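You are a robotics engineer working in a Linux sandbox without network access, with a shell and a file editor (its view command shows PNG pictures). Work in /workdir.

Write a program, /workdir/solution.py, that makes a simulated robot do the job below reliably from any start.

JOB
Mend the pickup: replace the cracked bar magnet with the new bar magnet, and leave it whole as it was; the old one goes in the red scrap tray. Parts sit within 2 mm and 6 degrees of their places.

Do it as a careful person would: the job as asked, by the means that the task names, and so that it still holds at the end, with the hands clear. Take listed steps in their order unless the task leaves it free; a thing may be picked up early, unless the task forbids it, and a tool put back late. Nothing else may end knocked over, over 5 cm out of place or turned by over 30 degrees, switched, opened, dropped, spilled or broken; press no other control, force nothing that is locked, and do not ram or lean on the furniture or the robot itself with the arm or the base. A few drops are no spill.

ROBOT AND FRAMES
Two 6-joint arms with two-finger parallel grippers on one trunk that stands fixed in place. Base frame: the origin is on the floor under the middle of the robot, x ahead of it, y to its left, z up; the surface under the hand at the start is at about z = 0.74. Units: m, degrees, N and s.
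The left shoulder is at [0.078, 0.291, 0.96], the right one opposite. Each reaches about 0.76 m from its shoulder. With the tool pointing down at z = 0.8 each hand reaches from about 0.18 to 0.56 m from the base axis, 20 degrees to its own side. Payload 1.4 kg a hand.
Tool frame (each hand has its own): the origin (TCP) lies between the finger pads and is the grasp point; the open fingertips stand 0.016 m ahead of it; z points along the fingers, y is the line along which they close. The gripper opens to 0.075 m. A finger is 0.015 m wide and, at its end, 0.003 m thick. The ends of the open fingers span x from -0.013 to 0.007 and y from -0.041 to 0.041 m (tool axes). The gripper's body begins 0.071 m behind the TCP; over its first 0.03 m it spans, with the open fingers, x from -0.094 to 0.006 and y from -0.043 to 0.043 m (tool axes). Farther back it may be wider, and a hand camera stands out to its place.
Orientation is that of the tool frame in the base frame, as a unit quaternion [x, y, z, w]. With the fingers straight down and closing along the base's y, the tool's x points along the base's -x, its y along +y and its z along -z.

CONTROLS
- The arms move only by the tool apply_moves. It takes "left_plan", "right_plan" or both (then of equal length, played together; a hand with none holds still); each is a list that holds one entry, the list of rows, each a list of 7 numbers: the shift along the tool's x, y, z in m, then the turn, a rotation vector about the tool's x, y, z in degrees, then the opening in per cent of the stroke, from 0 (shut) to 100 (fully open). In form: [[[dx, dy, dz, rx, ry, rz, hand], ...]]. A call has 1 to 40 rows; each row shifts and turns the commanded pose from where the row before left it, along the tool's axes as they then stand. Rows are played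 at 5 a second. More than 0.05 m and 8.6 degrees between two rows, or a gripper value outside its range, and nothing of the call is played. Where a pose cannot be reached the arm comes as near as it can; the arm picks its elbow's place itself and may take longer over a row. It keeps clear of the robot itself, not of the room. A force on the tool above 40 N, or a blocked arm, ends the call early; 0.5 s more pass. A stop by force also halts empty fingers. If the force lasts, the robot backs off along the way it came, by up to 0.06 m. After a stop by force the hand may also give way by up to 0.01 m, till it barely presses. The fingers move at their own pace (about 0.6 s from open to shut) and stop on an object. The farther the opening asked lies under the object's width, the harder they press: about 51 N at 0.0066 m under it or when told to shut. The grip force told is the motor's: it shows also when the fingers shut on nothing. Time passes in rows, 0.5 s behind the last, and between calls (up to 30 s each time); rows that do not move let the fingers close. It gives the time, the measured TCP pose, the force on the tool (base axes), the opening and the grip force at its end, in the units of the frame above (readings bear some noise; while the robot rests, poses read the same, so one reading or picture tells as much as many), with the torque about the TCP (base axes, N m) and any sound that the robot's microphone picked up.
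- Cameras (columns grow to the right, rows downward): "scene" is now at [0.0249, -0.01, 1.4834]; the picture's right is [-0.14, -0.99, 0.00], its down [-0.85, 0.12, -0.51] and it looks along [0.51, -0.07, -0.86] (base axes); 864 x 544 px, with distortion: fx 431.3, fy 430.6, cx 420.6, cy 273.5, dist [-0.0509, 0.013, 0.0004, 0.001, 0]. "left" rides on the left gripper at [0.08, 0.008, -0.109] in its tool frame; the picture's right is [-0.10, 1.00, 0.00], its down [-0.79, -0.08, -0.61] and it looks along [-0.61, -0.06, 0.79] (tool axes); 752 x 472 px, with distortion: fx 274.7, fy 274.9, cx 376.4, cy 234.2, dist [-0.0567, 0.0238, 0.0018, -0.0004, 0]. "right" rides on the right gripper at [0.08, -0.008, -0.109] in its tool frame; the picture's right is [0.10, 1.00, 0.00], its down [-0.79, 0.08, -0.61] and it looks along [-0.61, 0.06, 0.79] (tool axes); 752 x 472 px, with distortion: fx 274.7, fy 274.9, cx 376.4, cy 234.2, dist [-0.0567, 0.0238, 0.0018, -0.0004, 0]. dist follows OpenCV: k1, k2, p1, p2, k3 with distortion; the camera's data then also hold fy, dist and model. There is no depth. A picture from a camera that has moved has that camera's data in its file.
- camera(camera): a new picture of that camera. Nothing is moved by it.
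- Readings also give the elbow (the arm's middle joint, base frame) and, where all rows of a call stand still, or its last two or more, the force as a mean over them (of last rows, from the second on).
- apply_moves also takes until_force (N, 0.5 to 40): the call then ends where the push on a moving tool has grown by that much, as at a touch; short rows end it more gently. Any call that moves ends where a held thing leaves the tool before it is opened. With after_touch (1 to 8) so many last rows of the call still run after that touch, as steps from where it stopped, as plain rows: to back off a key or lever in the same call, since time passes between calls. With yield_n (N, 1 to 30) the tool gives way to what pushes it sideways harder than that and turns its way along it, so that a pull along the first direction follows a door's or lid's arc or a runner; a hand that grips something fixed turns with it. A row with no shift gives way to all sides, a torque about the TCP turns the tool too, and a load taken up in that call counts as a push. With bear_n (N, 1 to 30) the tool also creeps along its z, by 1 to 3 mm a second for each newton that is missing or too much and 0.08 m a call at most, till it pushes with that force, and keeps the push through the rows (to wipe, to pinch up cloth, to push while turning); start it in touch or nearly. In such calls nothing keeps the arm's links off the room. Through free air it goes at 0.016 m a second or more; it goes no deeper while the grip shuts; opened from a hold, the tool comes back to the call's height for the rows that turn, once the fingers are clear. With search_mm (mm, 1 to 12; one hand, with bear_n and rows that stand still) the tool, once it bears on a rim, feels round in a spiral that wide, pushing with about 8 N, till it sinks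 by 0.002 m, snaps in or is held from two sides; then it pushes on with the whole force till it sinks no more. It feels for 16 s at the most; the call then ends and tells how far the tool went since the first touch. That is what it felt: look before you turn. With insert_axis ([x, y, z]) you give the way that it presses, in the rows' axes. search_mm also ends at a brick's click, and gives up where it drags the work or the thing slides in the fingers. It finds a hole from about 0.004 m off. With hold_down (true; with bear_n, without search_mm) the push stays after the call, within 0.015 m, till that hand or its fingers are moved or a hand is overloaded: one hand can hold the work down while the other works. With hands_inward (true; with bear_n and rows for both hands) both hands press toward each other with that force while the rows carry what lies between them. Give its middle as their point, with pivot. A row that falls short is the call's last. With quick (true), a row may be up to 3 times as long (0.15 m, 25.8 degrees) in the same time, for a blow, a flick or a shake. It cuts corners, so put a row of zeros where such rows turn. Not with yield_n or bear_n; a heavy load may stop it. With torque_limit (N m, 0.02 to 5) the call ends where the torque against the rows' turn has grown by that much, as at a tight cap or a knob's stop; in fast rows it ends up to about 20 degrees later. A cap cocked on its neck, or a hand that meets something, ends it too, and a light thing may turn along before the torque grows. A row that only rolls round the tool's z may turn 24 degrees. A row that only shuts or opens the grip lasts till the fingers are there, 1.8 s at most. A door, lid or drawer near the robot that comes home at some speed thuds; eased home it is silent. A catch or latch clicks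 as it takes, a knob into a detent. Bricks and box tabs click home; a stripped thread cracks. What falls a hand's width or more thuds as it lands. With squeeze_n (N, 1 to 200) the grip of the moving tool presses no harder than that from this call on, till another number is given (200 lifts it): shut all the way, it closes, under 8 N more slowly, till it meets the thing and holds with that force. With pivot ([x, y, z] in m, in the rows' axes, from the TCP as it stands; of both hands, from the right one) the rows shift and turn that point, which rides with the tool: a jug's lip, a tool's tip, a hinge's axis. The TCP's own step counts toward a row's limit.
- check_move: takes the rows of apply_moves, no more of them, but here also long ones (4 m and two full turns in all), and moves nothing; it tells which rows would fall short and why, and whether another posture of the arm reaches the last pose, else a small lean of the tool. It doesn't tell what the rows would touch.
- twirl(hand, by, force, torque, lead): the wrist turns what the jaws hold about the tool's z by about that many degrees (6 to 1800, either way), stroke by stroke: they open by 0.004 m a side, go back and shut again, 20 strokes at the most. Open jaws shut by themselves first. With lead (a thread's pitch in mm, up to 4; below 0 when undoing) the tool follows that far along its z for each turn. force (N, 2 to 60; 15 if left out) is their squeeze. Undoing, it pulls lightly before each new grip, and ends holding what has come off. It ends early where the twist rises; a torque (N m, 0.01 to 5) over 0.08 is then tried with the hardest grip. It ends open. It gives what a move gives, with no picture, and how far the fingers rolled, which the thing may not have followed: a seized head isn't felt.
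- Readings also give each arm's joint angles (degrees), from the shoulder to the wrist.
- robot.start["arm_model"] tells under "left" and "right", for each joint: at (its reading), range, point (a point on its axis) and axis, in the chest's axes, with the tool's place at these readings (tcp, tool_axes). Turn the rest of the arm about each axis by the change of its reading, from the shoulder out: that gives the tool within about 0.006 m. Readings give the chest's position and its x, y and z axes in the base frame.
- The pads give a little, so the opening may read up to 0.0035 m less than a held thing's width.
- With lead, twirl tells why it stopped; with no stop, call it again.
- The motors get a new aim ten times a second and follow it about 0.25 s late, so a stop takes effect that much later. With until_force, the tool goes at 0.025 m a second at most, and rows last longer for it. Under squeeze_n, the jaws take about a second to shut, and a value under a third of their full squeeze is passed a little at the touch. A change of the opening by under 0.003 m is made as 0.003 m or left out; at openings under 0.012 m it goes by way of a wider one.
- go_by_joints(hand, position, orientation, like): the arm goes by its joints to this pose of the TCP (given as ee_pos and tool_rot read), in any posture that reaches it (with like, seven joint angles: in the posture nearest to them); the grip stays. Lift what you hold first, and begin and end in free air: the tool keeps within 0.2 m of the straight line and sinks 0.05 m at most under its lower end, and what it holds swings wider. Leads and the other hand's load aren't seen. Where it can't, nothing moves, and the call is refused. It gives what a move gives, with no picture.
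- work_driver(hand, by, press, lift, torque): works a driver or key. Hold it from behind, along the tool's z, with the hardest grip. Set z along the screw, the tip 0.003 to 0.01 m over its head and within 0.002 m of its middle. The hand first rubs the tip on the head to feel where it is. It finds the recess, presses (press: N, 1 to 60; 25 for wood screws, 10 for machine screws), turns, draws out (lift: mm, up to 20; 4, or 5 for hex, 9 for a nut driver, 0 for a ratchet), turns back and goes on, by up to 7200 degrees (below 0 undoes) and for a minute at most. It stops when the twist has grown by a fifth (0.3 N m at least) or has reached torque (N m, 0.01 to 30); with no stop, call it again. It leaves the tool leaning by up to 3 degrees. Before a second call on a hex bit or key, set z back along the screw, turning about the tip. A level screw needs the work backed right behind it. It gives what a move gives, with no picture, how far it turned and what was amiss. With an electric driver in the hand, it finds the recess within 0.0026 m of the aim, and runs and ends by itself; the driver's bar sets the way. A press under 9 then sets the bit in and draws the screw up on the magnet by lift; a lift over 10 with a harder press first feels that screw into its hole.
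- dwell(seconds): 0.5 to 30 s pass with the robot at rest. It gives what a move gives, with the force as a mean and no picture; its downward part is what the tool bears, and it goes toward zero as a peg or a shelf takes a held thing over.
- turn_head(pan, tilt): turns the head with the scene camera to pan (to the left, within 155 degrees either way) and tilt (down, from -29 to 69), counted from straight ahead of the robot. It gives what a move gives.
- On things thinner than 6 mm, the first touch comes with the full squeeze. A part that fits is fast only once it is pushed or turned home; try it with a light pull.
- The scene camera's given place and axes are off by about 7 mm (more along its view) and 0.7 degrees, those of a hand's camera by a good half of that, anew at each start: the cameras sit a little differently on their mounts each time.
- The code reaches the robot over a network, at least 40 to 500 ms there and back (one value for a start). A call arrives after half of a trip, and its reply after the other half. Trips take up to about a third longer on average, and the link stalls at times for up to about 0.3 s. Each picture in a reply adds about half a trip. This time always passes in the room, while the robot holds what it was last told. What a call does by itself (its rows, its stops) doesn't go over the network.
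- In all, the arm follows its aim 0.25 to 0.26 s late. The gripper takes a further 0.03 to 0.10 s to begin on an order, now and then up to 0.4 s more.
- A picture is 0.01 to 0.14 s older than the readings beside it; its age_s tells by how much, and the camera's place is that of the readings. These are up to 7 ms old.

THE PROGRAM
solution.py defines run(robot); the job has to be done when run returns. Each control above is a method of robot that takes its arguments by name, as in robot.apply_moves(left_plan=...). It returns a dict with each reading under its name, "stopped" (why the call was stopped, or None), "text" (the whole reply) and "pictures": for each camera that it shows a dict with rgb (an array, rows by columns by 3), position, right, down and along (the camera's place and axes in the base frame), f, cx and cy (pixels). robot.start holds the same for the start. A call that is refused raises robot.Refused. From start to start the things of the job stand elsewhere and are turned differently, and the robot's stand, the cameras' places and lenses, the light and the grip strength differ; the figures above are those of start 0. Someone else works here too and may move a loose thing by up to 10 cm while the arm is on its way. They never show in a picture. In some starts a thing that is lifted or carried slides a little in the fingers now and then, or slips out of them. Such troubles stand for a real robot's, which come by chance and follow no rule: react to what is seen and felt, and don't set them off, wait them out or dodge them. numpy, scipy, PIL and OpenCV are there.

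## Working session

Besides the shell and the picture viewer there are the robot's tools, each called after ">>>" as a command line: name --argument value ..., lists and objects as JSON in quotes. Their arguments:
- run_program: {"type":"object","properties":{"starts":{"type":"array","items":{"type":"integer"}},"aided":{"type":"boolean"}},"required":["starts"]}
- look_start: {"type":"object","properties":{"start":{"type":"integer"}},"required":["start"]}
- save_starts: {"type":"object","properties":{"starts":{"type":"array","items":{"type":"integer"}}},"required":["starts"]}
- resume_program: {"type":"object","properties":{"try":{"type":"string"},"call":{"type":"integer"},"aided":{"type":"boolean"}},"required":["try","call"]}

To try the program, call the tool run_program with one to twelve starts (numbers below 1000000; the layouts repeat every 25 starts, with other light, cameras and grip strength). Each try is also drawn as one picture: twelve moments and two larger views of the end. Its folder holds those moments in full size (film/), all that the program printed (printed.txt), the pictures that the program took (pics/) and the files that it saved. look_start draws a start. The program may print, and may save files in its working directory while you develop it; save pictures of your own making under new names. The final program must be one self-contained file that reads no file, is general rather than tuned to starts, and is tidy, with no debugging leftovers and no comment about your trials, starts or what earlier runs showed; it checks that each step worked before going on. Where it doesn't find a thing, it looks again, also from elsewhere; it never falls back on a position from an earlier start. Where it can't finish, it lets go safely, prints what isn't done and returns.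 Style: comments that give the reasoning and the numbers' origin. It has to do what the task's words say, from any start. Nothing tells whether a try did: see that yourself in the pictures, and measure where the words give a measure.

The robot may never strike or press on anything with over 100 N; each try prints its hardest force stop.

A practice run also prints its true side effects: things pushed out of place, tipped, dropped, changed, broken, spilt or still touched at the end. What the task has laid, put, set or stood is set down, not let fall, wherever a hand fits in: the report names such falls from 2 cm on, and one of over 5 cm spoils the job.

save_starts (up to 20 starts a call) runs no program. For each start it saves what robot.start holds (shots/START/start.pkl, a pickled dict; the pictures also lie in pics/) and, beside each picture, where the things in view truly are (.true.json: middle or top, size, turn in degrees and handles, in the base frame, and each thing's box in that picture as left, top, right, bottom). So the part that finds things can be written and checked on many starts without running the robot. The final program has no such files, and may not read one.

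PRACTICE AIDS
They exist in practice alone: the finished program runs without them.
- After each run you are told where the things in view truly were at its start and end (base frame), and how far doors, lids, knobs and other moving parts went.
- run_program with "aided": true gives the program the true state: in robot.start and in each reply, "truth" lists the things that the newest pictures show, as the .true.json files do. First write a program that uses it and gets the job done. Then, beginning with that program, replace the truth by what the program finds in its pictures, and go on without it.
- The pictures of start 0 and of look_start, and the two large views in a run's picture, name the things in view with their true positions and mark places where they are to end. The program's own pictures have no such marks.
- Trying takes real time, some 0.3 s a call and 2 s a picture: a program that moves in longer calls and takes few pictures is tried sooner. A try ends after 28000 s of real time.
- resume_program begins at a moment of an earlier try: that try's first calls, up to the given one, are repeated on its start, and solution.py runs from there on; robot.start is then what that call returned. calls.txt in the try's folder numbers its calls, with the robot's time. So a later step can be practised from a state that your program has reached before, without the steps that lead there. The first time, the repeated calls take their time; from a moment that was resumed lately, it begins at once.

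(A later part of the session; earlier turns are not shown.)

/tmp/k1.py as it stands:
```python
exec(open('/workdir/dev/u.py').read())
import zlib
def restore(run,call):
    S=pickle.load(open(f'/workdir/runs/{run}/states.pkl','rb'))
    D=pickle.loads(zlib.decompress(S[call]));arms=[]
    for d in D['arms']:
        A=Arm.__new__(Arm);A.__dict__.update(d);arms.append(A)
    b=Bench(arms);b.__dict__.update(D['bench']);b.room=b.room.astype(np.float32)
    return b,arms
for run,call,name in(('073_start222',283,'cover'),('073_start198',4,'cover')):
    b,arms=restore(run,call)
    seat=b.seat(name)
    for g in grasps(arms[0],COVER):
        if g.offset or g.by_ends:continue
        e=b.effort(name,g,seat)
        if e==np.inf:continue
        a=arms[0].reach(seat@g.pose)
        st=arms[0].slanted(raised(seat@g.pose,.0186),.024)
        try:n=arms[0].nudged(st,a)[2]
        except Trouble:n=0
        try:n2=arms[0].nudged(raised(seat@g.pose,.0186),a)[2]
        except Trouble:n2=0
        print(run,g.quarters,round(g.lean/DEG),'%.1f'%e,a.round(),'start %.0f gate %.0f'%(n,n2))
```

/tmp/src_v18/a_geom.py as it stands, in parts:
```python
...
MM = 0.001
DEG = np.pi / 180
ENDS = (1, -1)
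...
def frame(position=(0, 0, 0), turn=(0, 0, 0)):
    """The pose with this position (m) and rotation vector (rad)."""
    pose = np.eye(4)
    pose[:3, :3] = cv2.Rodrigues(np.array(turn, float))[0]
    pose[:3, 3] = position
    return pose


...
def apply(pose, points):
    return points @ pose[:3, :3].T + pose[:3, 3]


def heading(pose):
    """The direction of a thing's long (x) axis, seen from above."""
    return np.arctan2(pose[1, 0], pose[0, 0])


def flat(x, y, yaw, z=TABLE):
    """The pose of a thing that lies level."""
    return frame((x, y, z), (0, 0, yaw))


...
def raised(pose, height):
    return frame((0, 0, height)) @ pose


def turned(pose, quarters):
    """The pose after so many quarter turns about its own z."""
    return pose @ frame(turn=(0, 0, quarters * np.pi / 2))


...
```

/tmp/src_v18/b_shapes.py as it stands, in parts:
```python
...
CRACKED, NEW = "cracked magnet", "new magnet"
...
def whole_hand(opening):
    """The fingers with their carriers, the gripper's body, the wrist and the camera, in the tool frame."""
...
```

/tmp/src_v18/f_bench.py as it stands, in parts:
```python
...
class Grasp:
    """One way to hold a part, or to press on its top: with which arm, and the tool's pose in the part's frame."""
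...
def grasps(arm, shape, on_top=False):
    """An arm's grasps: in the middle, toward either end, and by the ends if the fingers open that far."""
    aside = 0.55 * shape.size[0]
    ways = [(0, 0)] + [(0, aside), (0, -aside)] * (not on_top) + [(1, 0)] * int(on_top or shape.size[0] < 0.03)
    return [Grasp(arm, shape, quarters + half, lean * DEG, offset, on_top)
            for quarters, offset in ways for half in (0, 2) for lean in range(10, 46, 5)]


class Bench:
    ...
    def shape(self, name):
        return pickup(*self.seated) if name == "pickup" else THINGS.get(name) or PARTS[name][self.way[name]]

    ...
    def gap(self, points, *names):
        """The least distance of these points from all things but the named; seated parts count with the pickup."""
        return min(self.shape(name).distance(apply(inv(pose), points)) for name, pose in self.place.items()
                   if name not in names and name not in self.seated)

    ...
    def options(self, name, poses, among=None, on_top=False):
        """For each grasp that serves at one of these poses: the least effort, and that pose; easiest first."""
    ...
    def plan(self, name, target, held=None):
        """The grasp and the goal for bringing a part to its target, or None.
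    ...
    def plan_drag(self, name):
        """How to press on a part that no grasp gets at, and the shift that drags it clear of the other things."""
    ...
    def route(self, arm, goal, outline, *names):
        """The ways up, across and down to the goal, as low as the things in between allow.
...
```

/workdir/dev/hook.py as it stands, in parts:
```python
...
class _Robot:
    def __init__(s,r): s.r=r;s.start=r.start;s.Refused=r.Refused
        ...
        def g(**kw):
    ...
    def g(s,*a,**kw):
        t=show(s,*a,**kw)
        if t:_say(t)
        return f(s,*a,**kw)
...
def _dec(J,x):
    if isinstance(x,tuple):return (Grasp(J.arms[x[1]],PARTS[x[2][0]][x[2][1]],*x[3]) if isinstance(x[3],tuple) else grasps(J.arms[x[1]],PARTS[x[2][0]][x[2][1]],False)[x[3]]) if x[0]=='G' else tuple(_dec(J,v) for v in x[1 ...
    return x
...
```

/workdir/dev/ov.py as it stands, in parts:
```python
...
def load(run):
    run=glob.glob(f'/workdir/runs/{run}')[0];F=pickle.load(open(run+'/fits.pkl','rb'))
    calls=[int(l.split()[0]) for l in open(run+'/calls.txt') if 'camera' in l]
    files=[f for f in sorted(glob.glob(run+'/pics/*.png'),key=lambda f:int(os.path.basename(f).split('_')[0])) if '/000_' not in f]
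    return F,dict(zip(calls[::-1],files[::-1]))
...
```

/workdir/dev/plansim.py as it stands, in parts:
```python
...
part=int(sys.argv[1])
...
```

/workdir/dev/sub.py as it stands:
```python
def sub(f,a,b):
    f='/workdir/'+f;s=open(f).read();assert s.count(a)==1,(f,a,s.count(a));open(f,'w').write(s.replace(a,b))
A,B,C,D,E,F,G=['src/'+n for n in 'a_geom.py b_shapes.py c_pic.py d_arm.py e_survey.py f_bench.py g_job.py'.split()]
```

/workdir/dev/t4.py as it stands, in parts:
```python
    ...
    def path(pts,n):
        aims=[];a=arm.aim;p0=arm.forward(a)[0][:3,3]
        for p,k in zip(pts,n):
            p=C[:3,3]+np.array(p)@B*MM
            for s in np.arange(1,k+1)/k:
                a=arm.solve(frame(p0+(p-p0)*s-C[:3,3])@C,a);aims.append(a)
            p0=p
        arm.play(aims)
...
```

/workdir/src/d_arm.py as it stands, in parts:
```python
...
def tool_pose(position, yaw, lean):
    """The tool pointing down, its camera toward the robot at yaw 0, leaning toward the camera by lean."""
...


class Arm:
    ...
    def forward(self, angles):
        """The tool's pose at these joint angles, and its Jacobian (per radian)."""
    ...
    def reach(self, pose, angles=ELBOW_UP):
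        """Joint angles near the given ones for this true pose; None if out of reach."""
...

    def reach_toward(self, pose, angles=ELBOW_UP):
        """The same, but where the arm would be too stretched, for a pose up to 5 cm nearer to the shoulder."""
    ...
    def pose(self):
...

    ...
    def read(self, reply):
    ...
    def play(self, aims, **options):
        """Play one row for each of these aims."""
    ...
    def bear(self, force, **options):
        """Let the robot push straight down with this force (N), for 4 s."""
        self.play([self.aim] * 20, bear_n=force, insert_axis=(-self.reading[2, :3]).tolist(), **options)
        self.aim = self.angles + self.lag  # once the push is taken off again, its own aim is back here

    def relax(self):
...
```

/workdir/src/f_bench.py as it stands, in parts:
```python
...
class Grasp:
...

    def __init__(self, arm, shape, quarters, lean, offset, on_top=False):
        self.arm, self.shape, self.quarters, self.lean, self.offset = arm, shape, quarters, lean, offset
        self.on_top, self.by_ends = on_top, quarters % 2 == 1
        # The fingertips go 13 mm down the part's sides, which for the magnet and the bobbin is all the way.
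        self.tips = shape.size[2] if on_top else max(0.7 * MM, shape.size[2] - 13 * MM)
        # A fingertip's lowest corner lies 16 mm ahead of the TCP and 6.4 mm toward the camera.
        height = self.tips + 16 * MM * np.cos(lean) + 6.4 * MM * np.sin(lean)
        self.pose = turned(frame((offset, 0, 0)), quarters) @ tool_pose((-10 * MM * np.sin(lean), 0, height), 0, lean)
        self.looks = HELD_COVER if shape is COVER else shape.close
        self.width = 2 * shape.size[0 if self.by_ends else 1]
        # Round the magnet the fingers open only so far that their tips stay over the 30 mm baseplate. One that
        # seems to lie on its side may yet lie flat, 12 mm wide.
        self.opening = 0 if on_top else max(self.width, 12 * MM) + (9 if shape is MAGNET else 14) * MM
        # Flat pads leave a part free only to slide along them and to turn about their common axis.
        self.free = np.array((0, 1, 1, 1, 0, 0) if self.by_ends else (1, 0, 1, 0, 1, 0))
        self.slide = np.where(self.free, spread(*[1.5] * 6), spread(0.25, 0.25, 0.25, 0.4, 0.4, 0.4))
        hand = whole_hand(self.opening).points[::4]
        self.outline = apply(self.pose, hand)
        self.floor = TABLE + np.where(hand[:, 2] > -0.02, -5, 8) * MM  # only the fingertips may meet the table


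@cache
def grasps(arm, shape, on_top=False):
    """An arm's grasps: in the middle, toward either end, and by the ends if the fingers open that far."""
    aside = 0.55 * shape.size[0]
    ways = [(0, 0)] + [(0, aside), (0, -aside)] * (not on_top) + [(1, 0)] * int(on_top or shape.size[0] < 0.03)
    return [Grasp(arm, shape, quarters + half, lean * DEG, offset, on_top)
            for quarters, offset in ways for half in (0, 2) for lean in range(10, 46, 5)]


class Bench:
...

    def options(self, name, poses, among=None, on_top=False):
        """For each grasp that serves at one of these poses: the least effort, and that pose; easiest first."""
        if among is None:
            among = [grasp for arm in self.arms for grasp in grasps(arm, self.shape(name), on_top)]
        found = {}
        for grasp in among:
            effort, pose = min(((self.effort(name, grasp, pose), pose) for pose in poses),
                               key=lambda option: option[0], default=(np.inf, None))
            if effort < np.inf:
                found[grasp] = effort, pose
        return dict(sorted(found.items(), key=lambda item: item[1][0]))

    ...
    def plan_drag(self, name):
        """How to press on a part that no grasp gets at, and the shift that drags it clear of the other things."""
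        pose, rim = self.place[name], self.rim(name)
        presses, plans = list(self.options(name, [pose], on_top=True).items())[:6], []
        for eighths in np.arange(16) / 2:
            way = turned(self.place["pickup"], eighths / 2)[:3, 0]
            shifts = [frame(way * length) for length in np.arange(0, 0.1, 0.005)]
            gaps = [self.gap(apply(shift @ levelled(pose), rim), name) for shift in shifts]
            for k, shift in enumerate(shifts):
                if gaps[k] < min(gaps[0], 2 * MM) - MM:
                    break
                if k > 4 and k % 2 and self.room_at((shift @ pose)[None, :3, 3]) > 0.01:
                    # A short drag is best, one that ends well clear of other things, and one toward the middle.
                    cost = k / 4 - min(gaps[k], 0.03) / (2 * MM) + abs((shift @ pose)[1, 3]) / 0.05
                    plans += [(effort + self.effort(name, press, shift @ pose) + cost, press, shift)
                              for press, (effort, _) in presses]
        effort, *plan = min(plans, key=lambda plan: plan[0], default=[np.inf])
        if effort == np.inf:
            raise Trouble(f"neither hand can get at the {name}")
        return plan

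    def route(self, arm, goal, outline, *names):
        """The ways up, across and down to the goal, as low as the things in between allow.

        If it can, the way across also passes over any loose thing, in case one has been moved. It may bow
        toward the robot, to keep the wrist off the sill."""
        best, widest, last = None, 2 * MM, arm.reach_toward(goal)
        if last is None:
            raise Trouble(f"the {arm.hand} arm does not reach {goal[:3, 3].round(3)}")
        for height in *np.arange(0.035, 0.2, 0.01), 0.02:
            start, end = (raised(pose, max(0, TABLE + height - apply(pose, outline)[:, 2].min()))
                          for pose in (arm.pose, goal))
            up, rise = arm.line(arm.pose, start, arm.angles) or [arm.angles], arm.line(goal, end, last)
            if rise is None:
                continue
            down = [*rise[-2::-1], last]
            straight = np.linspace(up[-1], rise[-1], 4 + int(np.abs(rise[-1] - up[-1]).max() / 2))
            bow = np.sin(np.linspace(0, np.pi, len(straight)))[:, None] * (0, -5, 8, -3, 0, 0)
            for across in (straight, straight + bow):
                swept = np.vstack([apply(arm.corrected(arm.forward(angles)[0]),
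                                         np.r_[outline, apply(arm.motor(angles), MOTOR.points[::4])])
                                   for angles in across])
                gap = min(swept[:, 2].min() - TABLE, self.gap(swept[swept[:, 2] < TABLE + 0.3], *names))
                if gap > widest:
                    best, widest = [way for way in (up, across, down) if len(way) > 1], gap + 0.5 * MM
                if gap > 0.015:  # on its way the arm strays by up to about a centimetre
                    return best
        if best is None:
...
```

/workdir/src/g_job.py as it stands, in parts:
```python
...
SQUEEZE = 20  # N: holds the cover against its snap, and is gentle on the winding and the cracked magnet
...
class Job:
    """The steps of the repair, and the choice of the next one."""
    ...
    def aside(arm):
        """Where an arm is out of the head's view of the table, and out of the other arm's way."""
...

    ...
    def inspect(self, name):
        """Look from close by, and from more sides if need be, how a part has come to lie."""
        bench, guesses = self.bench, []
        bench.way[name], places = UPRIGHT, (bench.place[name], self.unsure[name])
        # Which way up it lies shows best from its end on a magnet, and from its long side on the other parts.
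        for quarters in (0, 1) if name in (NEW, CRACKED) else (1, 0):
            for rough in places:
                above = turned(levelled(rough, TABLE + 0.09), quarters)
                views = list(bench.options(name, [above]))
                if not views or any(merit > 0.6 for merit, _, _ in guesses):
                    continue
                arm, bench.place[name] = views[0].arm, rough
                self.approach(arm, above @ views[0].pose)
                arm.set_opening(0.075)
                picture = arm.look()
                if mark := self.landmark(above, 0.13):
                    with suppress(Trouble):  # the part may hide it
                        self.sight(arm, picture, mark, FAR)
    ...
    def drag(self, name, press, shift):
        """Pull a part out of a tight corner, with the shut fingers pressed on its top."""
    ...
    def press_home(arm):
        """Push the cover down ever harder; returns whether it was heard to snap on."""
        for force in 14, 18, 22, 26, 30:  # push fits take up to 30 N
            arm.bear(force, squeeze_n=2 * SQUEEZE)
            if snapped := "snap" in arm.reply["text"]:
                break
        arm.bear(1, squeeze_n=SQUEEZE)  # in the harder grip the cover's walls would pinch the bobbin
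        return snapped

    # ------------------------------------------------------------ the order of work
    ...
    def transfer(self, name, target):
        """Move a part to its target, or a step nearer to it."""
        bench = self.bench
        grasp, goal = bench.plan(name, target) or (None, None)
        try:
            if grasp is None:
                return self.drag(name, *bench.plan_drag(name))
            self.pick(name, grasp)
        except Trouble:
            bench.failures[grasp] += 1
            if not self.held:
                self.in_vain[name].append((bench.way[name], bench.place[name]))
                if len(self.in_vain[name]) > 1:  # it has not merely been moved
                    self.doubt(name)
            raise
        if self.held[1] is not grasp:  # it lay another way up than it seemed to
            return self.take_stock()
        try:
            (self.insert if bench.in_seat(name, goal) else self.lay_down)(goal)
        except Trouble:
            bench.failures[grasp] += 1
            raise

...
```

View /workdir/pics/m1.png

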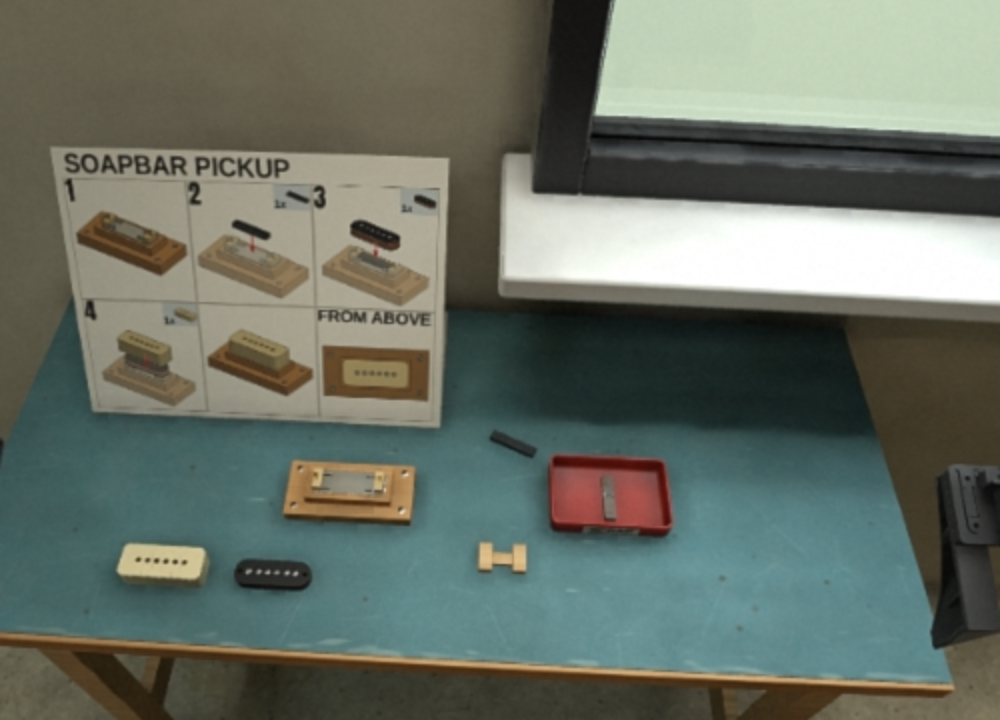

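```bash
cd /workdir && cat > dev/cover.py <<'E'
# cover.py half n: can a moved part be got at?
exec(open('/tmp/k1.py').read().split("for run,call")[0])
import re,time
half,N=int(sys.argv[1]),int(sys.argv[2]);name={'n':NEW,'b':'bobbin','c':'cover'}[sys.argv[3] if len(sys.argv)>3 else 'n']
runs={}
for d in sorted(glob.glob('/workdir/runs/0[79]*_start*')):
    if int(os.path.basename(d)[:3])<74 or int(os.path.basename(d)[:3]) in(77,79,80) or not os.path.exists(d+'/states.pkl'):continue
    m=re.search(r'^\s*(\d+)\s+\d+ TRANSFER %s -> pickup'%name,open(d+'/log.txt').read(),re.M)
    if m:runs[int(d.split('start')[1])%25]=(os.path.basename(d),int(m[1]))
print(len(runs),'layouts',flush=True)
out=[]
for k in sorted(runs)[half::2]:
    b,arms=restore(*runs[k]);rng=np.random.default_rng(k)
    for a in arms:
        a.angles=a.reach(Job.aside(a));a.reading=a.forward(a.angles)[0]
    p0=b.place[name].copy();n=0
    for _ in range(200):
        r,t=rng.uniform(.05,.1),rng.uniform(0,2*np.pi);p=frame((r*np.cos(t),r*np.sin(t),0))@p0
        rim=apply(p,b.rim(name))
        if b.gap(rim,name)<.004 or (rim[:,0].min()<b.place['pickup'][0,3]-.175):continue
        b.place[name]=p;n+=1;t0=time.time()
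        def way(g):
            goal=raised(p@g.pose,g.shape.size[2]-g.tips-.002+.047)
            try:b.route(g.arm,goal,whole_hand(round(g.opening,3)).points[::4]);return True
            except Trouble:return False
        pl=b.plan(name,'pickup');res=''
        if pl: res='ok' if way(pl[0]) else 'NOROUTE'
        if res!='ok':
            try:pr,sh=b.plan_drag(name);res+=' drag' if way(pr) else ' DRAGNOROUTE'
            except Trouble:res+=' NODRAG'
        out.append((k,p[:2,3],heading(p),res,b.place['pickup'][:2,3]))
        if res!='ok':print(k,'%.0f %.0f yaw %.0f'%(*1000*p[:2,3],heading(p)/DEG),'rel %.0f %.0f'%tuple(1000*(p-b.place['pickup'])[:2,3]),res,'gap %.0f'%(1000*b.gap(rim,name)),flush=True)
        b.place[name]=p0
        if n==N:break
print(Counter(o[3] for o in out))
pickle.dump(out,open(f'/tmp/cover{half}.pkl','wb'))
E
export OMP_NUM_THREADS=1 OPENBLAS_NUM_THREADS=1; time (python3 dev/cover.py 0 12 > /tmp/c0.txt 2>&1 & python3 dev/cover.py 1 12 > /tmp/c1.txt 2>&1; wait); cat /tmp/c0.txt /tmp/c1.txt
```

```text
24 layouts
9 615 -12 yaw -147 rel 119 -145  NODRAG gap 50
9 622 -14 yaw -147 rel 126 -147  NODRAG gap 50
9 609 61 yaw -147 rel 113 -72 NOROUTE DRAGNOROUTE gap 10
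9 562 -65 yaw -147 rel 66 -198  NODRAG gap 12
9 640 23 yaw -147 rel 144 -110  NODRAG gap 47
9 621 -17 yaw -147 rel 125 -150  NODRAG gap 50
17 650 26 yaw -95 rel 158 -154  NODRAG gap 20
17 618 17 yaw -95 rel 126 -163  NODRAG gap 29
17 653 39 yaw -95 rel 161 -142  NODRAG gap 8
17 602 -70 yaw -95 rel 110 -251  NODRAG gap 50
17 608 -34 yaw -95 rel 116 -214  NODRAG gap 50
17 631 14 yaw -95 rel 139 -166  NODRAG gap 32
Counter({'ok': 132, ' NODRAG': 11, 'NOROUTE DRAGNOROUTE': 1})
24 layouts
16 447 141 yaw -98 rel -50 -33  drag gap 6
22 601 -146 yaw -108 rel 58 -209  drag gap 30
22 629 -42 yaw -108 rel 86 -105  drag gap 14
22 612 -102 yaw -108 rel 69 -165  NODRAG gap 48
22 635 -54 yaw -108 rel 92 -116  NODRAG gap 25
22 639 -74 yaw -108 rel 96 -137  drag gap 45
Counter({'ok': 138, ' drag': 4, ' NODRAG': 2})
real	7m2.718s
user	10m55.912s
sys	0m0.500s
```

```bash
cd /workdir && python3 - <<'E'
import glob,re,numpy as np
seen=set();tot=set()
for d in sorted(glob.glob('runs/0*_start*')):
    try:L=open(d+'/log.txt').read().split('\n')
    except:continue
    s=int(d.split('start')[1]);first=None;grabbed=False
    if not any('SURVEY' in l for l in L[:8]):continue
    tot.add(s)
    for l in L:
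        if 'SURVEY' in l:
            m=re.search(r'new magnet (-?\d+) (-?\d+) (-?\d+)',l);pk=re.search(r'pickup (-?\d+) (-?\d+)',l)
            if not m:continue
            p=np.array(list(map(int,m.groups())))
            if first is None:first=p
            elif np.hypot(*(p-first)[:2])>20 and not grabbed:
                if s not in seen:print(d[5:],'layout',s%25,first,'->',p,'d',(p-first)[:2],'%.0f'%np.hypot(*(p-first)[:2]),'r %.0f'%np.hypot(*p[:2]),'rel pickup',p[0]-int(pk[1]))
                seen.add(s);break
        if 'PICK' in l: cur=l
        if 'grip 0.0' in l and 'new magnet' in cur:grabbed=True
print(len(seen),len(tot))
E
```

```text
044_start36 layout 11 [353  75 -73] -> [422 140 -72] d [69 65] 95 r 445 rel pickup -70
049_start56 layout 6 [ 351  211 -121] -> [ 371  115 -118] d [ 20 -96] 98 r 388 rel pickup -126
051_start0 layout 0 [ 390   44 -105] -> [ 347   11 -102] d [-43 -33] 54 r 347 rel pickup -158
054_start108 layout 8 [557 183 -41] -> [576 218 -41] d [19 35] 40 r 616 rel pickup 66
056_start112 layout 12 [ 384 -127 -163] -> [ 359 -218 -165] d [-25 -91] 94 r 420 rel pickup -136
056_start119 layout 19 [372 -31 -43] -> [379  47 -41] d [ 7 78] 78 r 382 rel pickup -118
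057_start124 layout 24 [ 384   43 -127] -> [ 410  -39 -129] d [ 26 -82] 86 r 412 rel pickup -28
057_start127 layout 2 [455 211 -75] -> [472 119 -74] d [ 17 -92] 94 r 487 rel pickup -77
061_start146 layout 21 [477  53 -71] -> [488 111 -72] d [11 58] 59 r 500 rel pickup -69
074_start182 layout 7 [ 374 -140 -127] -> [ 435 -208 -128] d [ 61 -68] 91 r 482 rel pickup -78
074_start185 layout 10 [ 446   49 -169] -> [ 415   88 -168] d [-31  39] 50 r 424 rel pickup -124
074_start190 layout 15 [458  56 -39] -> [526  10 -40] d [ 68 -46] 82 r 526 rel pickup -13
078_start302 layout 2 [454 205 -74] -> [383 157 -77] d [-71 -48] 86 r 414 rel pickup -166
080_start111 layout 11 [365  87 -73] -> [391 149 -85] d [26 62] 67 r 418 rel pickup -113
084_start110 layout 10 [ 440   65 -167] -> [ 521   33 -168] d [ 81 -32] 87 r 522 rel pickup -11
091_start338 layout 13 [458 259  23] -> [461 327  21] d [ 3 68] 68 r 565 rel pickup -84
091_start343 layout 18 [ 499   16 -116] -> [ 570  -50 -116] d [ 71 -66] 97 r 572 rel pickup 78
091_start346 layout 21 [471  49 -72] -> [405  52 -70] d [-66   3] 66 r 408 rel pickup -145
18 179
```

```bash
cd /workdir && rm -rf /tmp/src_v19 && cp -r src /tmp/src_v19 && cat > /tmp/e4.py <<'E'
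exec(open('/workdir/dev/sub.py').read())
sub(F,'''    def __init__(self, arm, shape, quarters, lean, offset, on_top=False):
''','''    def __init__(self, arm, shape, quarters, lean, offset, on_top=False, roll=0):
''')
sub(F,'''        self.pose = turned(frame((offset, 0, 0)), quarters) @ tool_pose((-10 * MM * np.sin(lean), 0, height), 0, lean)
''','''        tool = tool_pose((-10 * MM * np.sin(lean), 0, height), 0, lean)
        self.pose = turned(frame((offset, 0, 0)), quarters) @ turned(tool, roll)
''')
sub(F,'''def grasps(arm, shape, on_top=False):
    """An arm's grasps: in the middle, toward either end, and by the ends if the fingers open that far."""
    aside = 0.55 * shape.size[0]
    ways = [(0, 0)] + [(0, aside), (0, -aside)] * (not on_top) + [(1, 0)] * int(on_top or shape.size[0] < 0.03)
    return [Grasp(arm, shape, quarters + half, lean * DEG, offset, on_top)
            for quarters, offset in ways for half in (0, 2) for lean in range(10, 46, 5)]
''','''def grasps(arm, shape):
    """An arm's grasps: in the middle, toward either end, and by the ends if the fingers open that far."""
    aside = 0.55 * shape.size[0]
    ways = [(0, 0), (0, aside), (0, -aside)] + [(1, 0)] * int(shape.size[0] < 0.03)
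    return [Grasp(arm, shape, quarters + half, lean * DEG, offset)
            for quarters, offset in ways for half in (0, 2) for lean in range(10, 46, 5)]


@cache
def presses(arm, shape):
    """An arm's ways to press on a part. With its camera to one side, the hand can lean in under the sill."""
    ways = [(lean, 0) for lean in range(10, 46, 5)] + [(lean, roll) for lean in (45, 50, 55) for roll in ENDS]
    return [Grasp(arm, shape, eighths / 2, lean * DEG, 0, True, roll) for eighths in range(8) for lean, roll in ways]
''')
sub(F,'''    def options(self, name, poses, among=None, on_top=False):
''','''    def options(self, name, poses, among=None, kind=grasps):
''')
sub(F,'''for grasp in grasps(arm, self.shape(name), on_top)]''','''for grasp in kind(arm, self.shape(name))]''')
sub(F,'''        presses, plans = list(self.options(name, [pose], on_top=True).items())[:6], []
''','''        easiest, plans = list(self.options(name, [pose], kind=presses).items())[:6], []
''')
sub(F,'''for press, (effort, _) in presses]''','''for press, (effort, _) in easiest]''')
sub(F,'''        If it can, the way across also passes over any loose thing, in case one has been moved. It may bow
        toward the robot, to keep the wrist off the sill."""''','''        If it can, the way across also passes over any loose thing, in case one has been moved. It may bow
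        toward the robot, or lead by a stop 7 cm short of its far end, to keep the wrist off the sill."""''')
sub(F,'''            straight = np.linspace(up[-1], rise[-1], 4 + int(np.abs(rise[-1] - up[-1]).max() / 2))
            bow = np.sin(np.linspace(0, np.pi, len(straight)))[:, None] * (0, -5, 8, -3, 0, 0)
            for across in (straight, straight + bow):
''','''            straight = between(up[-1], rise[-1])
            ways = [straight, straight + np.sin(np.linspace(0, np.pi, len(straight)))[:, None] * (0, -5, 8, -3, 0, 0)]
            far, posture = max((start, up[-1]), (end, rise[-1]), key=lambda stop: stop[0][0, 3])
            if (short := arm.reach(frame((-0.07, 0, 0)) @ far, posture)) is not None:
                ways.append(np.r_[between(up[-1], short), between(short, rise[-1])[1:]])
            for across in ways:
''')
sub(F,'''        best, widest, last = None, 2 * MM, arm.reach_toward(goal)
''','''        def between(a, b):
            return np.linspace(a, b, 4 + int(np.abs(b - a).max() / 2))

        best, widest, last = None, 2 * MM, arm.reach_toward(goal)
''')
sub(G,'''                views = list(bench.options(name, [above]))
''','''                views = list(bench.options(name, [above]) or bench.options(name, [above], kind=presses))
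''')
sub(G,'''            if grasp is None:
                return self.drag(name, *bench.plan_drag(name))
''','''            # Where even the best grasp keeps failing, every third try goes to shifting the part.
            if grasp is None or (bench.failures[grasp] % 3 == 2 and name not in bench.seated):
                bench.failures[grasp] += 1
                return self.drag(name, *bench.plan_drag(name))
''')
sub(D,'''        """Let the robot push straight down with this force (N), for 4 s."""
        self.play([self.aim] * 20, bear_n=force, insert_axis=(-self.reading[2, :3]).tolist(), **options)
        self.aim = self.angles + self.lag  # once the push is taken off again, its own aim is back here
''','''        """Let the robot push straight down with this force (N) for 4 s; returns what it tells, sounds included."""
        with suppress(Trouble):  # with the joints' friction, a hard push may read as the limit of 40 N
            self.play([self.aim] * 20, bear_n=force, insert_axis=(-self.reading[2, :3]).tolist(), **options)
        self.aim = self.angles + self.lag  # once the push is taken off again, its own aim is back here
        return self.reply["text"]
''')
sub(G,'''        """Push the cover down ever harder; returns whether it was heard to snap on."""
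        for force in 14, 18, 22, 26, 30:  # push fits take up to 30 N
            arm.bear(force, squeeze_n=2 * SQUEEZE)
            if snapped := "snap" in arm.reply["text"]:
                break
        arm.bear(1, squeeze_n=SQUEEZE)  # in the harder grip the cover's walls would pinch the bobbin
        return snapped
''','''        """Push the cover down ever harder; returns whether it was heard to snap on, and not to pop off again."""
        told = ""
        for force in 14, 18, 22, 26, 30:  # push fits take up to 30 N
            told += arm.bear(force, squeeze_n=2 * SQUEEZE)
            if "snap" in told or arm.reply["stopped"]:
                break
        told += arm.bear(1, squeeze_n=SQUEEZE)  # in the harder grip the cover's walls would pinch the bobbin
        return "snap" in told and "pop" not in told
''')
E
python3 /tmp/e4.py; awk 'length>120' src/*.py; sed -i 's/,False)\[x\[3\]\]/)[x[3]]/' dev/hook.py; grep -n "on_top" src/*.py dev/hook.py dev/plansim.py; cat dev/u.py | head -20
cat > dev/cover2.py <<'E'
# cover2.py half: the hard places again
exec(open('/workdir/dev/cover.py').read().split("out=[]")[0])
hard=[o for h in (0,1) for o in pickle.load(open(f'/tmp/cover{h}.pkl','rb')) if o[3]!='ok']
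hard+=[(18,np.array([.5704,-.05]),-115.9*DEG,'NOROUTE',0)]
for k,xy,yaw,old,_ in hard[half::2]:
    b,arms=restore(*runs[k])
    for a in arms:
        a.angles=a.reach(Job.aside(a));a.reading=a.forward(a.angles)[0]
    p=b.place[name]=flat(*xy,yaw);t0=time.process_time()
    def way(g):
        goal=raised(p@g.pose,g.shape.size[2]-g.tips-.002+.047)
        try:b.route(g.arm,goal,whole_hand(round(g.opening,3)).points[::4]);return True
        except Trouble:return False
    pl=b.plan(name,'pickup');res=''
    if pl: res='ok' if way(pl[0]) else 'NOROUTE'
    if res!='ok':
        try:
            pr,sh=b.plan_drag(name);res+=' drag' if way(pr) else ' DRAGNOROUTE'
            res+=' %s lean %.0f roll %.0f q %s by %s'%(pr.arm.hand,pr.lean/DEG,pr.pose[2,1],pr.arm.reach(p@pr.pose).round(),(1000*sh[:2,3]).round())
            b.place[name]=sh@p;res+=' then '+('plan' if b.plan(name,'pickup') else 'NONE')
        except Trouble:res+=' NODRAG'
    print(k,'%.0f %.0f'%(*1000*p[:2,3],),'rel %.0f'%(1000*(p-b.place['pickup'])[0,3]),old,'=>',res,'%.0fs'%(time.process_time()-t0),flush=True)
E
export OMP_NUM_THREADS=1 OPENBLAS_NUM_THREADS=1; time (python3 dev/cover2.py 0 12 > /tmp/c0.txt 2>&1 & python3 dev/cover2.py 1 12 > /tmp/c1.txt 2>&1; wait); cat /tmp/c0.txt /tmp/c1.txt
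```

```text
src/f_bench.py:10:    def __init__(self, arm, shape, quarters, lean, offset, on_top=False, roll=0):
src/f_bench.py:12:        self.on_top, self.by_ends = on_top, quarters % 2 == 1
src/f_bench.py:14:        self.tips = shape.size[2] if on_top else max(0.7 * MM, shape.size[2] - 13 * MM)
src/f_bench.py:23:        self.opening = 0 if on_top else max(self.width, 12 * MM) + (9 if shape is MAGNET else 14) * MM
src/g_job.py:314:        if grasp.on_top or (grasp.tips < MM and not (name == "bobbin" and name in bench.seated)):
import sys,glob,json,pickle,time,os
import numpy as np,cv2
np.set_printoptions(precision=2,suppress=True,linewidth=220,formatter={'float':lambda x:'%6.2f'%x})
for f in sorted(glob.glob('/workdir/src/*.py')): exec(compile(open(f).read(),f,'exec'))
def loadpic(f):
    d=json.load(open(f[:-4]+'.json'));d['rgb']=cv2.imread(f)[:,:,::-1].copy();return d
def draw(pic,items,crop=(215,0,535,280),z=3,txt=''):
    im=cv2.resize(np.clip(pic.rgb[crop[1]:crop[3],crop[0]:crop[2]],0,255).astype(np.uint8),None,fx=z,fy=z,interpolation=cv2.INTER_CUBIC)
    for k,(B,M) in enumerate(items):
        for u in (pic.project(M,pic.visible_edges(B,M)[0])-crop[:2]+.5)*z-.5:
            if np.abs(u).max()<1e4: cv2.circle(im,(int(u[0]*16),int(u[1]*16)),13,[(255,0,255),(0,255,0),(0,0,255),(255,255,0)][k%4],-1,cv2.LINE_AA,4)
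    cv2.putText(im,txt,(4,14),0,.5,(255,255,255),1)
    return im
def sheet(ims,cols,f='/workdir/pics/m1.png'):
    h=max(m.shape[0] for m in ims);w=max(m.shape[1] for m in ims);W=np.zeros((h*((len(ims)+cols-1)//cols),w*cols,3),np.uint8)
    for i,m in enumerate(ims):W[i//cols*h:i//cols*h+m.shape[0],i%cols*w:i%cols*w+m.shape[1]]=m
    cv2.imwrite(f,W[:,:,::-1])
def mmdeg(M): return twist(M)/spread(1,1,1,1,1,1)
S10=[1,2,7,8,11,13,17,19,21,22,23,24]
def toolpose(e):
24 layouts
9 615 -12 rel 119  NODRAG =>  drag right lean 50 roll -1 q [ 39.00  78.00  47.00  19.00 125.00 -52.00] by [  0.00 -25.00] then NONE 4s
9 609 61 rel 113 NOROUTE DRAGNOROUTE => ok 8s
9 640 23 rel 144  NODRAG =>  drag right lean 45 roll -1 q [ 32.00  69.00  65.00   3.00  87.00 -91.00] by [-18.00  18.00] then NONE 3s
17 650 26 rel 158  NODRAG =>  NODRAG 1s
17 653 39 rel 161  NODRAG =>  NODRAG 1s
17 608 -34 rel 116  NODRAG =>  drag right lean 45 roll -1 q [ 36.00  70.00  59.00  15.00 116.00 -54.00] by [-25.00  25.00] then NONE 5s
16 447 141 rel -50  drag =>  drag left lean 10 roll 0 q [ 22.00  44.00  93.00  41.00  76.00 -72.00] by [ -0.00 -75.00] then plan 3s
22 629 -42 rel 86  drag =>  drag left lean 45 roll 1 q [ 36.00  74.00  51.00  15.00 102.00 -76.00] by [-18.00 -18.00] then plan 7s
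22 635 -54 rel 92  NODRAG =>  drag right lean 45 roll -1 q [ 29.00  61.00  80.00  -8.00  92.00 -93.00] by [-23.00 -10.00] then plan 7s
18 570 -50 rel 79 NOROUTE => ok 7s
24 layouts
9 622 -14 rel 126  NODRAG =>  drag right lean 50 roll -1 q [ 39.00  79.00  44.00  20.00 124.00 -53.00] by [ -9.00 -23.00] then NONE 4s
9 562 -65 rel 66  NODRAG =>  drag right lean 45 roll -1 q [ 37.00  60.00  81.00   7.00 121.00 -52.00] by [-18.00  18.00] then plan 10s
9 621 -17 rel 125  NODRAG =>  drag right lean 50 roll -1 q [ 38.00  78.00  47.00  19.00 124.00 -53.00] by [ -9.00 -23.00] then NONE 4s
17 618 17 rel 126  NODRAG =>  drag right lean 55 roll -1 q [ 41.00  80.00  45.00  12.00 125.00 -54.00] by [ -0.00 -25.00] then NONE 3s
17 602 -70 rel 110  NODRAG =>  drag right lean 50 roll -1 q [ 34.00  63.00  77.00  -2.00 118.00 -58.00] by [-21.00  51.00] then NONE 3s
17 631 14 rel 139  NODRAG =>  drag right lean 55 roll -1 q [ 40.00  83.00  38.00  16.00 125.00 -55.00] by [-10.00 -23.00] then NONE 2s
22 601 -146 rel 58  drag =>  drag right lean 45 roll -1 q [ 31.00  61.00  80.00   2.00 123.00 -57.00] by [ -0.00  25.00] then NONE 3s
22 612 -102 rel 69  NODRAG =>  drag right lean 45 roll -1 q [ 26.00  54.00  96.00 -16.00  89.00 -96.00] by [ -0.00  25.00] then plan 7s
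22 639 -74 rel 96  drag =>  drag right lean 45 roll -1 q [ 27.00  60.00  83.00  -9.00  91.00 -95.00] by [-23.00   9.00] then plan 7s
real	0m48.594s
user	1m29.556s
sys	0m0.323s
```

```bash
cd /workdir && wc -l src/*.py && cat mk.sh && grep -n "def plan_drag" -A75 src/*.py | head -150
```

```text
  160 src/a_geom.py
   68 src/b_shapes.py
  174 src/c_pic.py
  265 src/d_arm.py
  149 src/e_survey.py
  263 src/f_bench.py
  633 src/g_job.py
 1712 total
cd /workdir; cat src/*.py dev/hook.py > solution.py
if [ -n "$1" ]; then python3 -c "
import pickle,base64;S=pickle.load(open('runs/$1/states.pkl','rb'))
if $2 not in S:print(sorted(S))
print('_RESUME=%r;_CALL=$2;_GO_ON=${3:-0}'%base64.b64encode(S[$2]),file=open('solution.py','a'))"; fi
[ -n "$4" ] && cat $4 >> solution.py
python3 -c "import ast;ast.parse(open('solution.py').read())"
src/f_bench.py:206:    def plan_drag(self, name):
src/f_bench.py-207-        """How to press on a part that no grasp gets at, and the shift that drags it clear of the other things."""
src/f_bench.py-208-        pose, rim = self.place[name], self.rim(name)
src/f_bench.py-209-        easiest, plans = list(self.options(name, [pose], kind=presses).items())[:6], []
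src/f_bench.py-210-        for eighths in np.arange(16) / 2:
src/f_bench.py-211-            way = turned(self.place["pickup"], eighths / 2)[:3, 0]
src/f_bench.py-212-            shifts = [frame(way * length) for length in np.arange(0, 0.1, 0.005)]
src/f_bench.py-213-            gaps = [self.gap(apply(shift @ levelled(pose), rim), name) for shift in shifts]
src/f_bench.py-214-            for k, shift in enumerate(shifts):
src/f_bench.py-215-                if gaps[k] < min(gaps[0], 2 * MM) - MM:
src/f_bench.py-216-                    break
src/f_bench.py-217-                if k > 4 and k % 2 and self.room_at((shift @ pose)[None, :3, 3]) > 0.01:
src/f_bench.py-218-                    # A short drag is best, one that ends well clear of other things, and one toward the middle.
src/f_bench.py-219-                    cost = k / 4 - min(gaps[k], 0.03) / (2 * MM) + abs((shift @ pose)[1, 3]) / 0.05
src/f_bench.py-220-                    plans += [(effort + self.effort(name, press, shift @ pose) + cost, press, shift)
src/f_bench.py-221-                              for press, (effort, _) in easiest]
src/f_bench.py-222-        effort, *plan = min(plans, key=lambda plan: plan[0], default=[np.inf])
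src/f_bench.py-223-        if effort == np.inf:
src/f_bench.py-224-            raise Trouble(f"neither hand can get at the {name}")
src/f_bench.py-225-        return plan
src/f_bench.py-226-
src/f_bench.py-227-    def route(self, arm, goal, outline, *names):
src/f_bench.py-228-        """The ways up, across and down to the goal, as low as the things in between allow.
src/f_bench.py-229-
src/f_bench.py-230-        If it can, the way across also passes over any loose thing, in case one has been moved. It may bow
src/f_bench.py-231-        toward the robot, or lead by a stop 7 cm short of its far end, to keep the wrist off the sill."""
src/f_bench.py-232-        def between(a, b):
src/f_bench.py-233-            return np.linspace(a, b, 4 + int(np.abs(b - a).max() / 2))
src/f_bench.py-234-
src/f_bench.py-235-        best, widest, last = None, 2 * MM, arm.reach_toward(goal)
src/f_bench.py-236-        if last is None:
src/f_bench.py-237-            raise Trouble(f"the {arm.hand} arm does not reach {goal[:3, 3].round(3)}")
src/f_bench.py-238-        for height in *np.arange(0.035, 0.2, 0.01), 0.02:
src/f_bench.py-239-            start, end = (raised(pose, max(0, TABLE + height - apply(pose, outline)[:, 2].min()))
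src/f_bench.py-240-                          for pose in (arm.pose, goal))
src/f_bench.py-241-            up, rise = arm.line(arm.pose, start, arm.angles) or [arm.angles], arm.line(goal, end, last)
src/f_bench.py-242-            if rise is None:
src/f_bench.py-243-                continue
src/f_bench.py-244-            down = [*rise[-2::-1], last]
src/f_bench.py-245-            straight = between(up[-1], rise[-1])
src/f_bench.py-246-            ways = [straight, straight + np.sin(np.linspace(0, np.pi, len(straight)))[:, None] * (0, -5, 8, -3, 0, 0)]
src/f_bench.py-247-            far, posture = max((start, up[-1]), (end, rise[-1]), key=lambda stop: stop[0][0, 3])
src/f_bench.py-248-            if (short := arm.reach(frame((-0.07, 0, 0)) @ far, posture)) is not None:
src/f_bench.py-249-                ways.append(np.r_[between(up[-1], short), between(short, rise[-1])[1:]])
src/f_bench.py-250-            for across in ways:
src/f_bench.py-251-                swept = np.vstack([apply(arm.corrected(arm.forward(angles)[0]),
src/f_bench.py-252-                                         np.r_[outline, apply(arm.motor(angles), MOTOR.points[::4])])
src/f_bench.py-253-                                   for angles in across])
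src/f_bench.py-254-                gap = min(swept[:, 2].min() - TABLE, self.gap(swept[swept[:, 2] < TABLE + 0.3], *names))
src/f_bench.py-255-                if gap > widest:
src/f_bench.py-256-                    best, widest = [way for way in (up, across, down) if len(way) > 1], gap + 0.5 * MM
src/f_bench.py-257-                if gap > 0.015:  # on its way the arm strays by up to about a centimetre
src/f_bench.py-258-                    return best
src/f_bench.py-259-        if best is None:
src/f_bench.py-260-            raise Trouble(f"there is no clear way for the {arm.hand} hand")
src/f_bench.py-261-        return best
src/f_bench.py-262-
src/f_bench.py-263-
```

```bash
cd /workdir && cat dev/cover2.py && diff -r /tmp/src_v19 src | head -300
```

```text
# cover2.py half: the hard places again
exec(open('/workdir/dev/cover.py').read().split("out=[]")[0])
hard=[o for h in (0,1) for o in pickle.load(open(f'/tmp/cover{h}.pkl','rb')) if o[3]!='ok']
hard+=[(18,np.array([.5704,-.05]),-115.9*DEG,'NOROUTE',0)]
for k,xy,yaw,old,_ in hard[half::2]:
    b,arms=restore(*runs[k])
    for a in arms:
        a.angles=a.reach(Job.aside(a));a.reading=a.forward(a.angles)[0]
    p=b.place[name]=flat(*xy,yaw);t0=time.process_time()
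    def way(g):
        goal=raised(p@g.pose,g.shape.size[2]-g.tips-.002+.047)
        try:b.route(g.arm,goal,whole_hand(round(g.opening,3)).points[::4]);return True
        except Trouble:return False
    pl=b.plan(name,'pickup');res=''
    if pl: res='ok' if way(pl[0]) else 'NOROUTE'
    if res!='ok':
        try:
            pr,sh=b.plan_drag(name);res+=' drag' if way(pr) else ' DRAGNOROUTE'
            res+=' %s lean %.0f roll %.0f q %s by %s'%(pr.arm.hand,pr.lean/DEG,pr.pose[2,1],pr.arm.reach(p@pr.pose).round(),(1000*sh[:2,3]).round())
            b.place[name]=sh@p;res+=' then '+('plan' if b.plan(name,'pickup') else 'NONE')
        except Trouble:res+=' NODRAG'
    print(k,'%.0f %.0f'%(*1000*p[:2,3],),'rel %.0f'%(1000*(p-b.place['pickup'])[0,3]),old,'=>',res,'%.0fs'%(time.process_time()-t0),flush=True)
diff -r /tmp/src_v19/d_arm.py src/d_arm.py
239,240c239,241
<         """Let the robot push straight down with this force (N), for 4 s."""
<         self.play([self.aim] * 20, bear_n=force, insert_axis=(-self.reading[2, :3]).tolist(), **options)
---
>         """Let the robot push straight down with this force (N) for 4 s; returns what it tells, sounds included."""
>         with suppress(Trouble):  # with the joints' friction, a hard push may read as the limit of 40 N
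>             self.play([self.aim] * 20, bear_n=force, insert_axis=(-self.reading[2, :3]).tolist(), **options)
241a243
>         return self.reply["text"]
diff -r /tmp/src_v19/f_bench.py src/f_bench.py
10c10
<     def __init__(self, arm, shape, quarters, lean, offset, on_top=False):
---
>     def __init__(self, arm, shape, quarters, lean, offset, on_top=False, roll=0):
17c17,18
<         self.pose = turned(frame((offset, 0, 0)), quarters) @ tool_pose((-10 * MM * np.sin(lean), 0, height), 0, lean)
---
>         tool = tool_pose((-10 * MM * np.sin(lean), 0, height), 0, lean)
>         self.pose = turned(frame((offset, 0, 0)), quarters) @ turned(tool, roll)
32c33
< def grasps(arm, shape, on_top=False):
---
> def grasps(arm, shape):
35,36c36,37
<     ways = [(0, 0)] + [(0, aside), (0, -aside)] * (not on_top) + [(1, 0)] * int(on_top or shape.size[0] < 0.03)
<     return [Grasp(arm, shape, quarters + half, lean * DEG, offset, on_top)
---
>     ways = [(0, 0), (0, aside), (0, -aside)] + [(1, 0)] * int(shape.size[0] < 0.03)
>     return [Grasp(arm, shape, quarters + half, lean * DEG, offset)
39a41,47
> @cache
> def presses(arm, shape):
>     """An arm's ways to press on a part. With its camera to one side, the hand can lean in under the sill."""
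>     ways = [(lean, 0) for lean in range(10, 46, 5)] + [(lean, roll) for lean in (45, 50, 55) for roll in ENDS]
>     return [Grasp(arm, shape, eighths / 2, lean * DEG, 0, True, roll) for eighths in range(8) for lean, roll in ways]
> 
> 
119c127
<     def options(self, name, poses, among=None, on_top=False):
---
>     def options(self, name, poses, among=None, kind=grasps):
122c130
<             among = [grasp for arm in self.arms for grasp in grasps(arm, self.shape(name), on_top)]
---
>             among = [grasp for arm in self.arms for grasp in kind(arm, self.shape(name))]
201c209
<         presses, plans = list(self.options(name, [pose], on_top=True).items())[:6], []
---
>         easiest, plans = list(self.options(name, [pose], kind=presses).items())[:6], []
213c221
<                               for press, (effort, _) in presses]
---
>                               for press, (effort, _) in easiest]
223c231,234
<         toward the robot, to keep the wrist off the sill."""
---
>         toward the robot, or lead by a stop 7 cm short of its far end, to keep the wrist off the sill."""
>         def between(a, b):
>             return np.linspace(a, b, 4 + int(np.abs(b - a).max() / 2))
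> 
234,236c245,250
<             straight = np.linspace(up[-1], rise[-1], 4 + int(np.abs(rise[-1] - up[-1]).max() / 2))
<             bow = np.sin(np.linspace(0, np.pi, len(straight)))[:, None] * (0, -5, 8, -3, 0, 0)
<             for across in (straight, straight + bow):
---
>             straight = between(up[-1], rise[-1])
>             ways = [straight, straight + np.sin(np.linspace(0, np.pi, len(straight)))[:, None] * (0, -5, 8, -3, 0, 0)]
>             far, posture = max((start, up[-1]), (end, rise[-1]), key=lambda stop: stop[0][0, 3])
>             if (short := arm.reach(frame((-0.07, 0, 0)) @ far, posture)) is not None:
>                 ways.append(np.r_[between(up[-1], short), between(short, rise[-1])[1:]])
>             for across in ways:
diff -r /tmp/src_v19/g_job.py src/g_job.py
249c249
<                 views = list(bench.options(name, [above]))
---
>                 views = list(bench.options(name, [above]) or bench.options(name, [above], kind=presses))
504c504,505
<         """Push the cover down ever harder; returns whether it was heard to snap on."""
---
>         """Push the cover down ever harder; returns whether it was heard to snap on, and not to pop off again."""
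>         told = ""
506,507c507,508
<             arm.bear(force, squeeze_n=2 * SQUEEZE)
<             if snapped := "snap" in arm.reply["text"]:
---
>             told += arm.bear(force, squeeze_n=2 * SQUEEZE)
>             if "snap" in told or arm.reply["stopped"]:
509,510c510,511
<         arm.bear(1, squeeze_n=SQUEEZE)  # in the harder grip the cover's walls would pinch the bobbin
<         return snapped
---
>         told += arm.bear(1, squeeze_n=SQUEEZE)  # in the harder grip the cover's walls would pinch the bobbin
>         return "snap" in told and "pop" not in told
533c534,536
<             if grasp is None:
---
>             # Where even the best grasp keeps failing, every third try goes to shifting the part.
>             if grasp is None or (bench.failures[grasp] % 3 == 2 and name not in bench.seated):
>                 bench.failures[grasp] += 1
```

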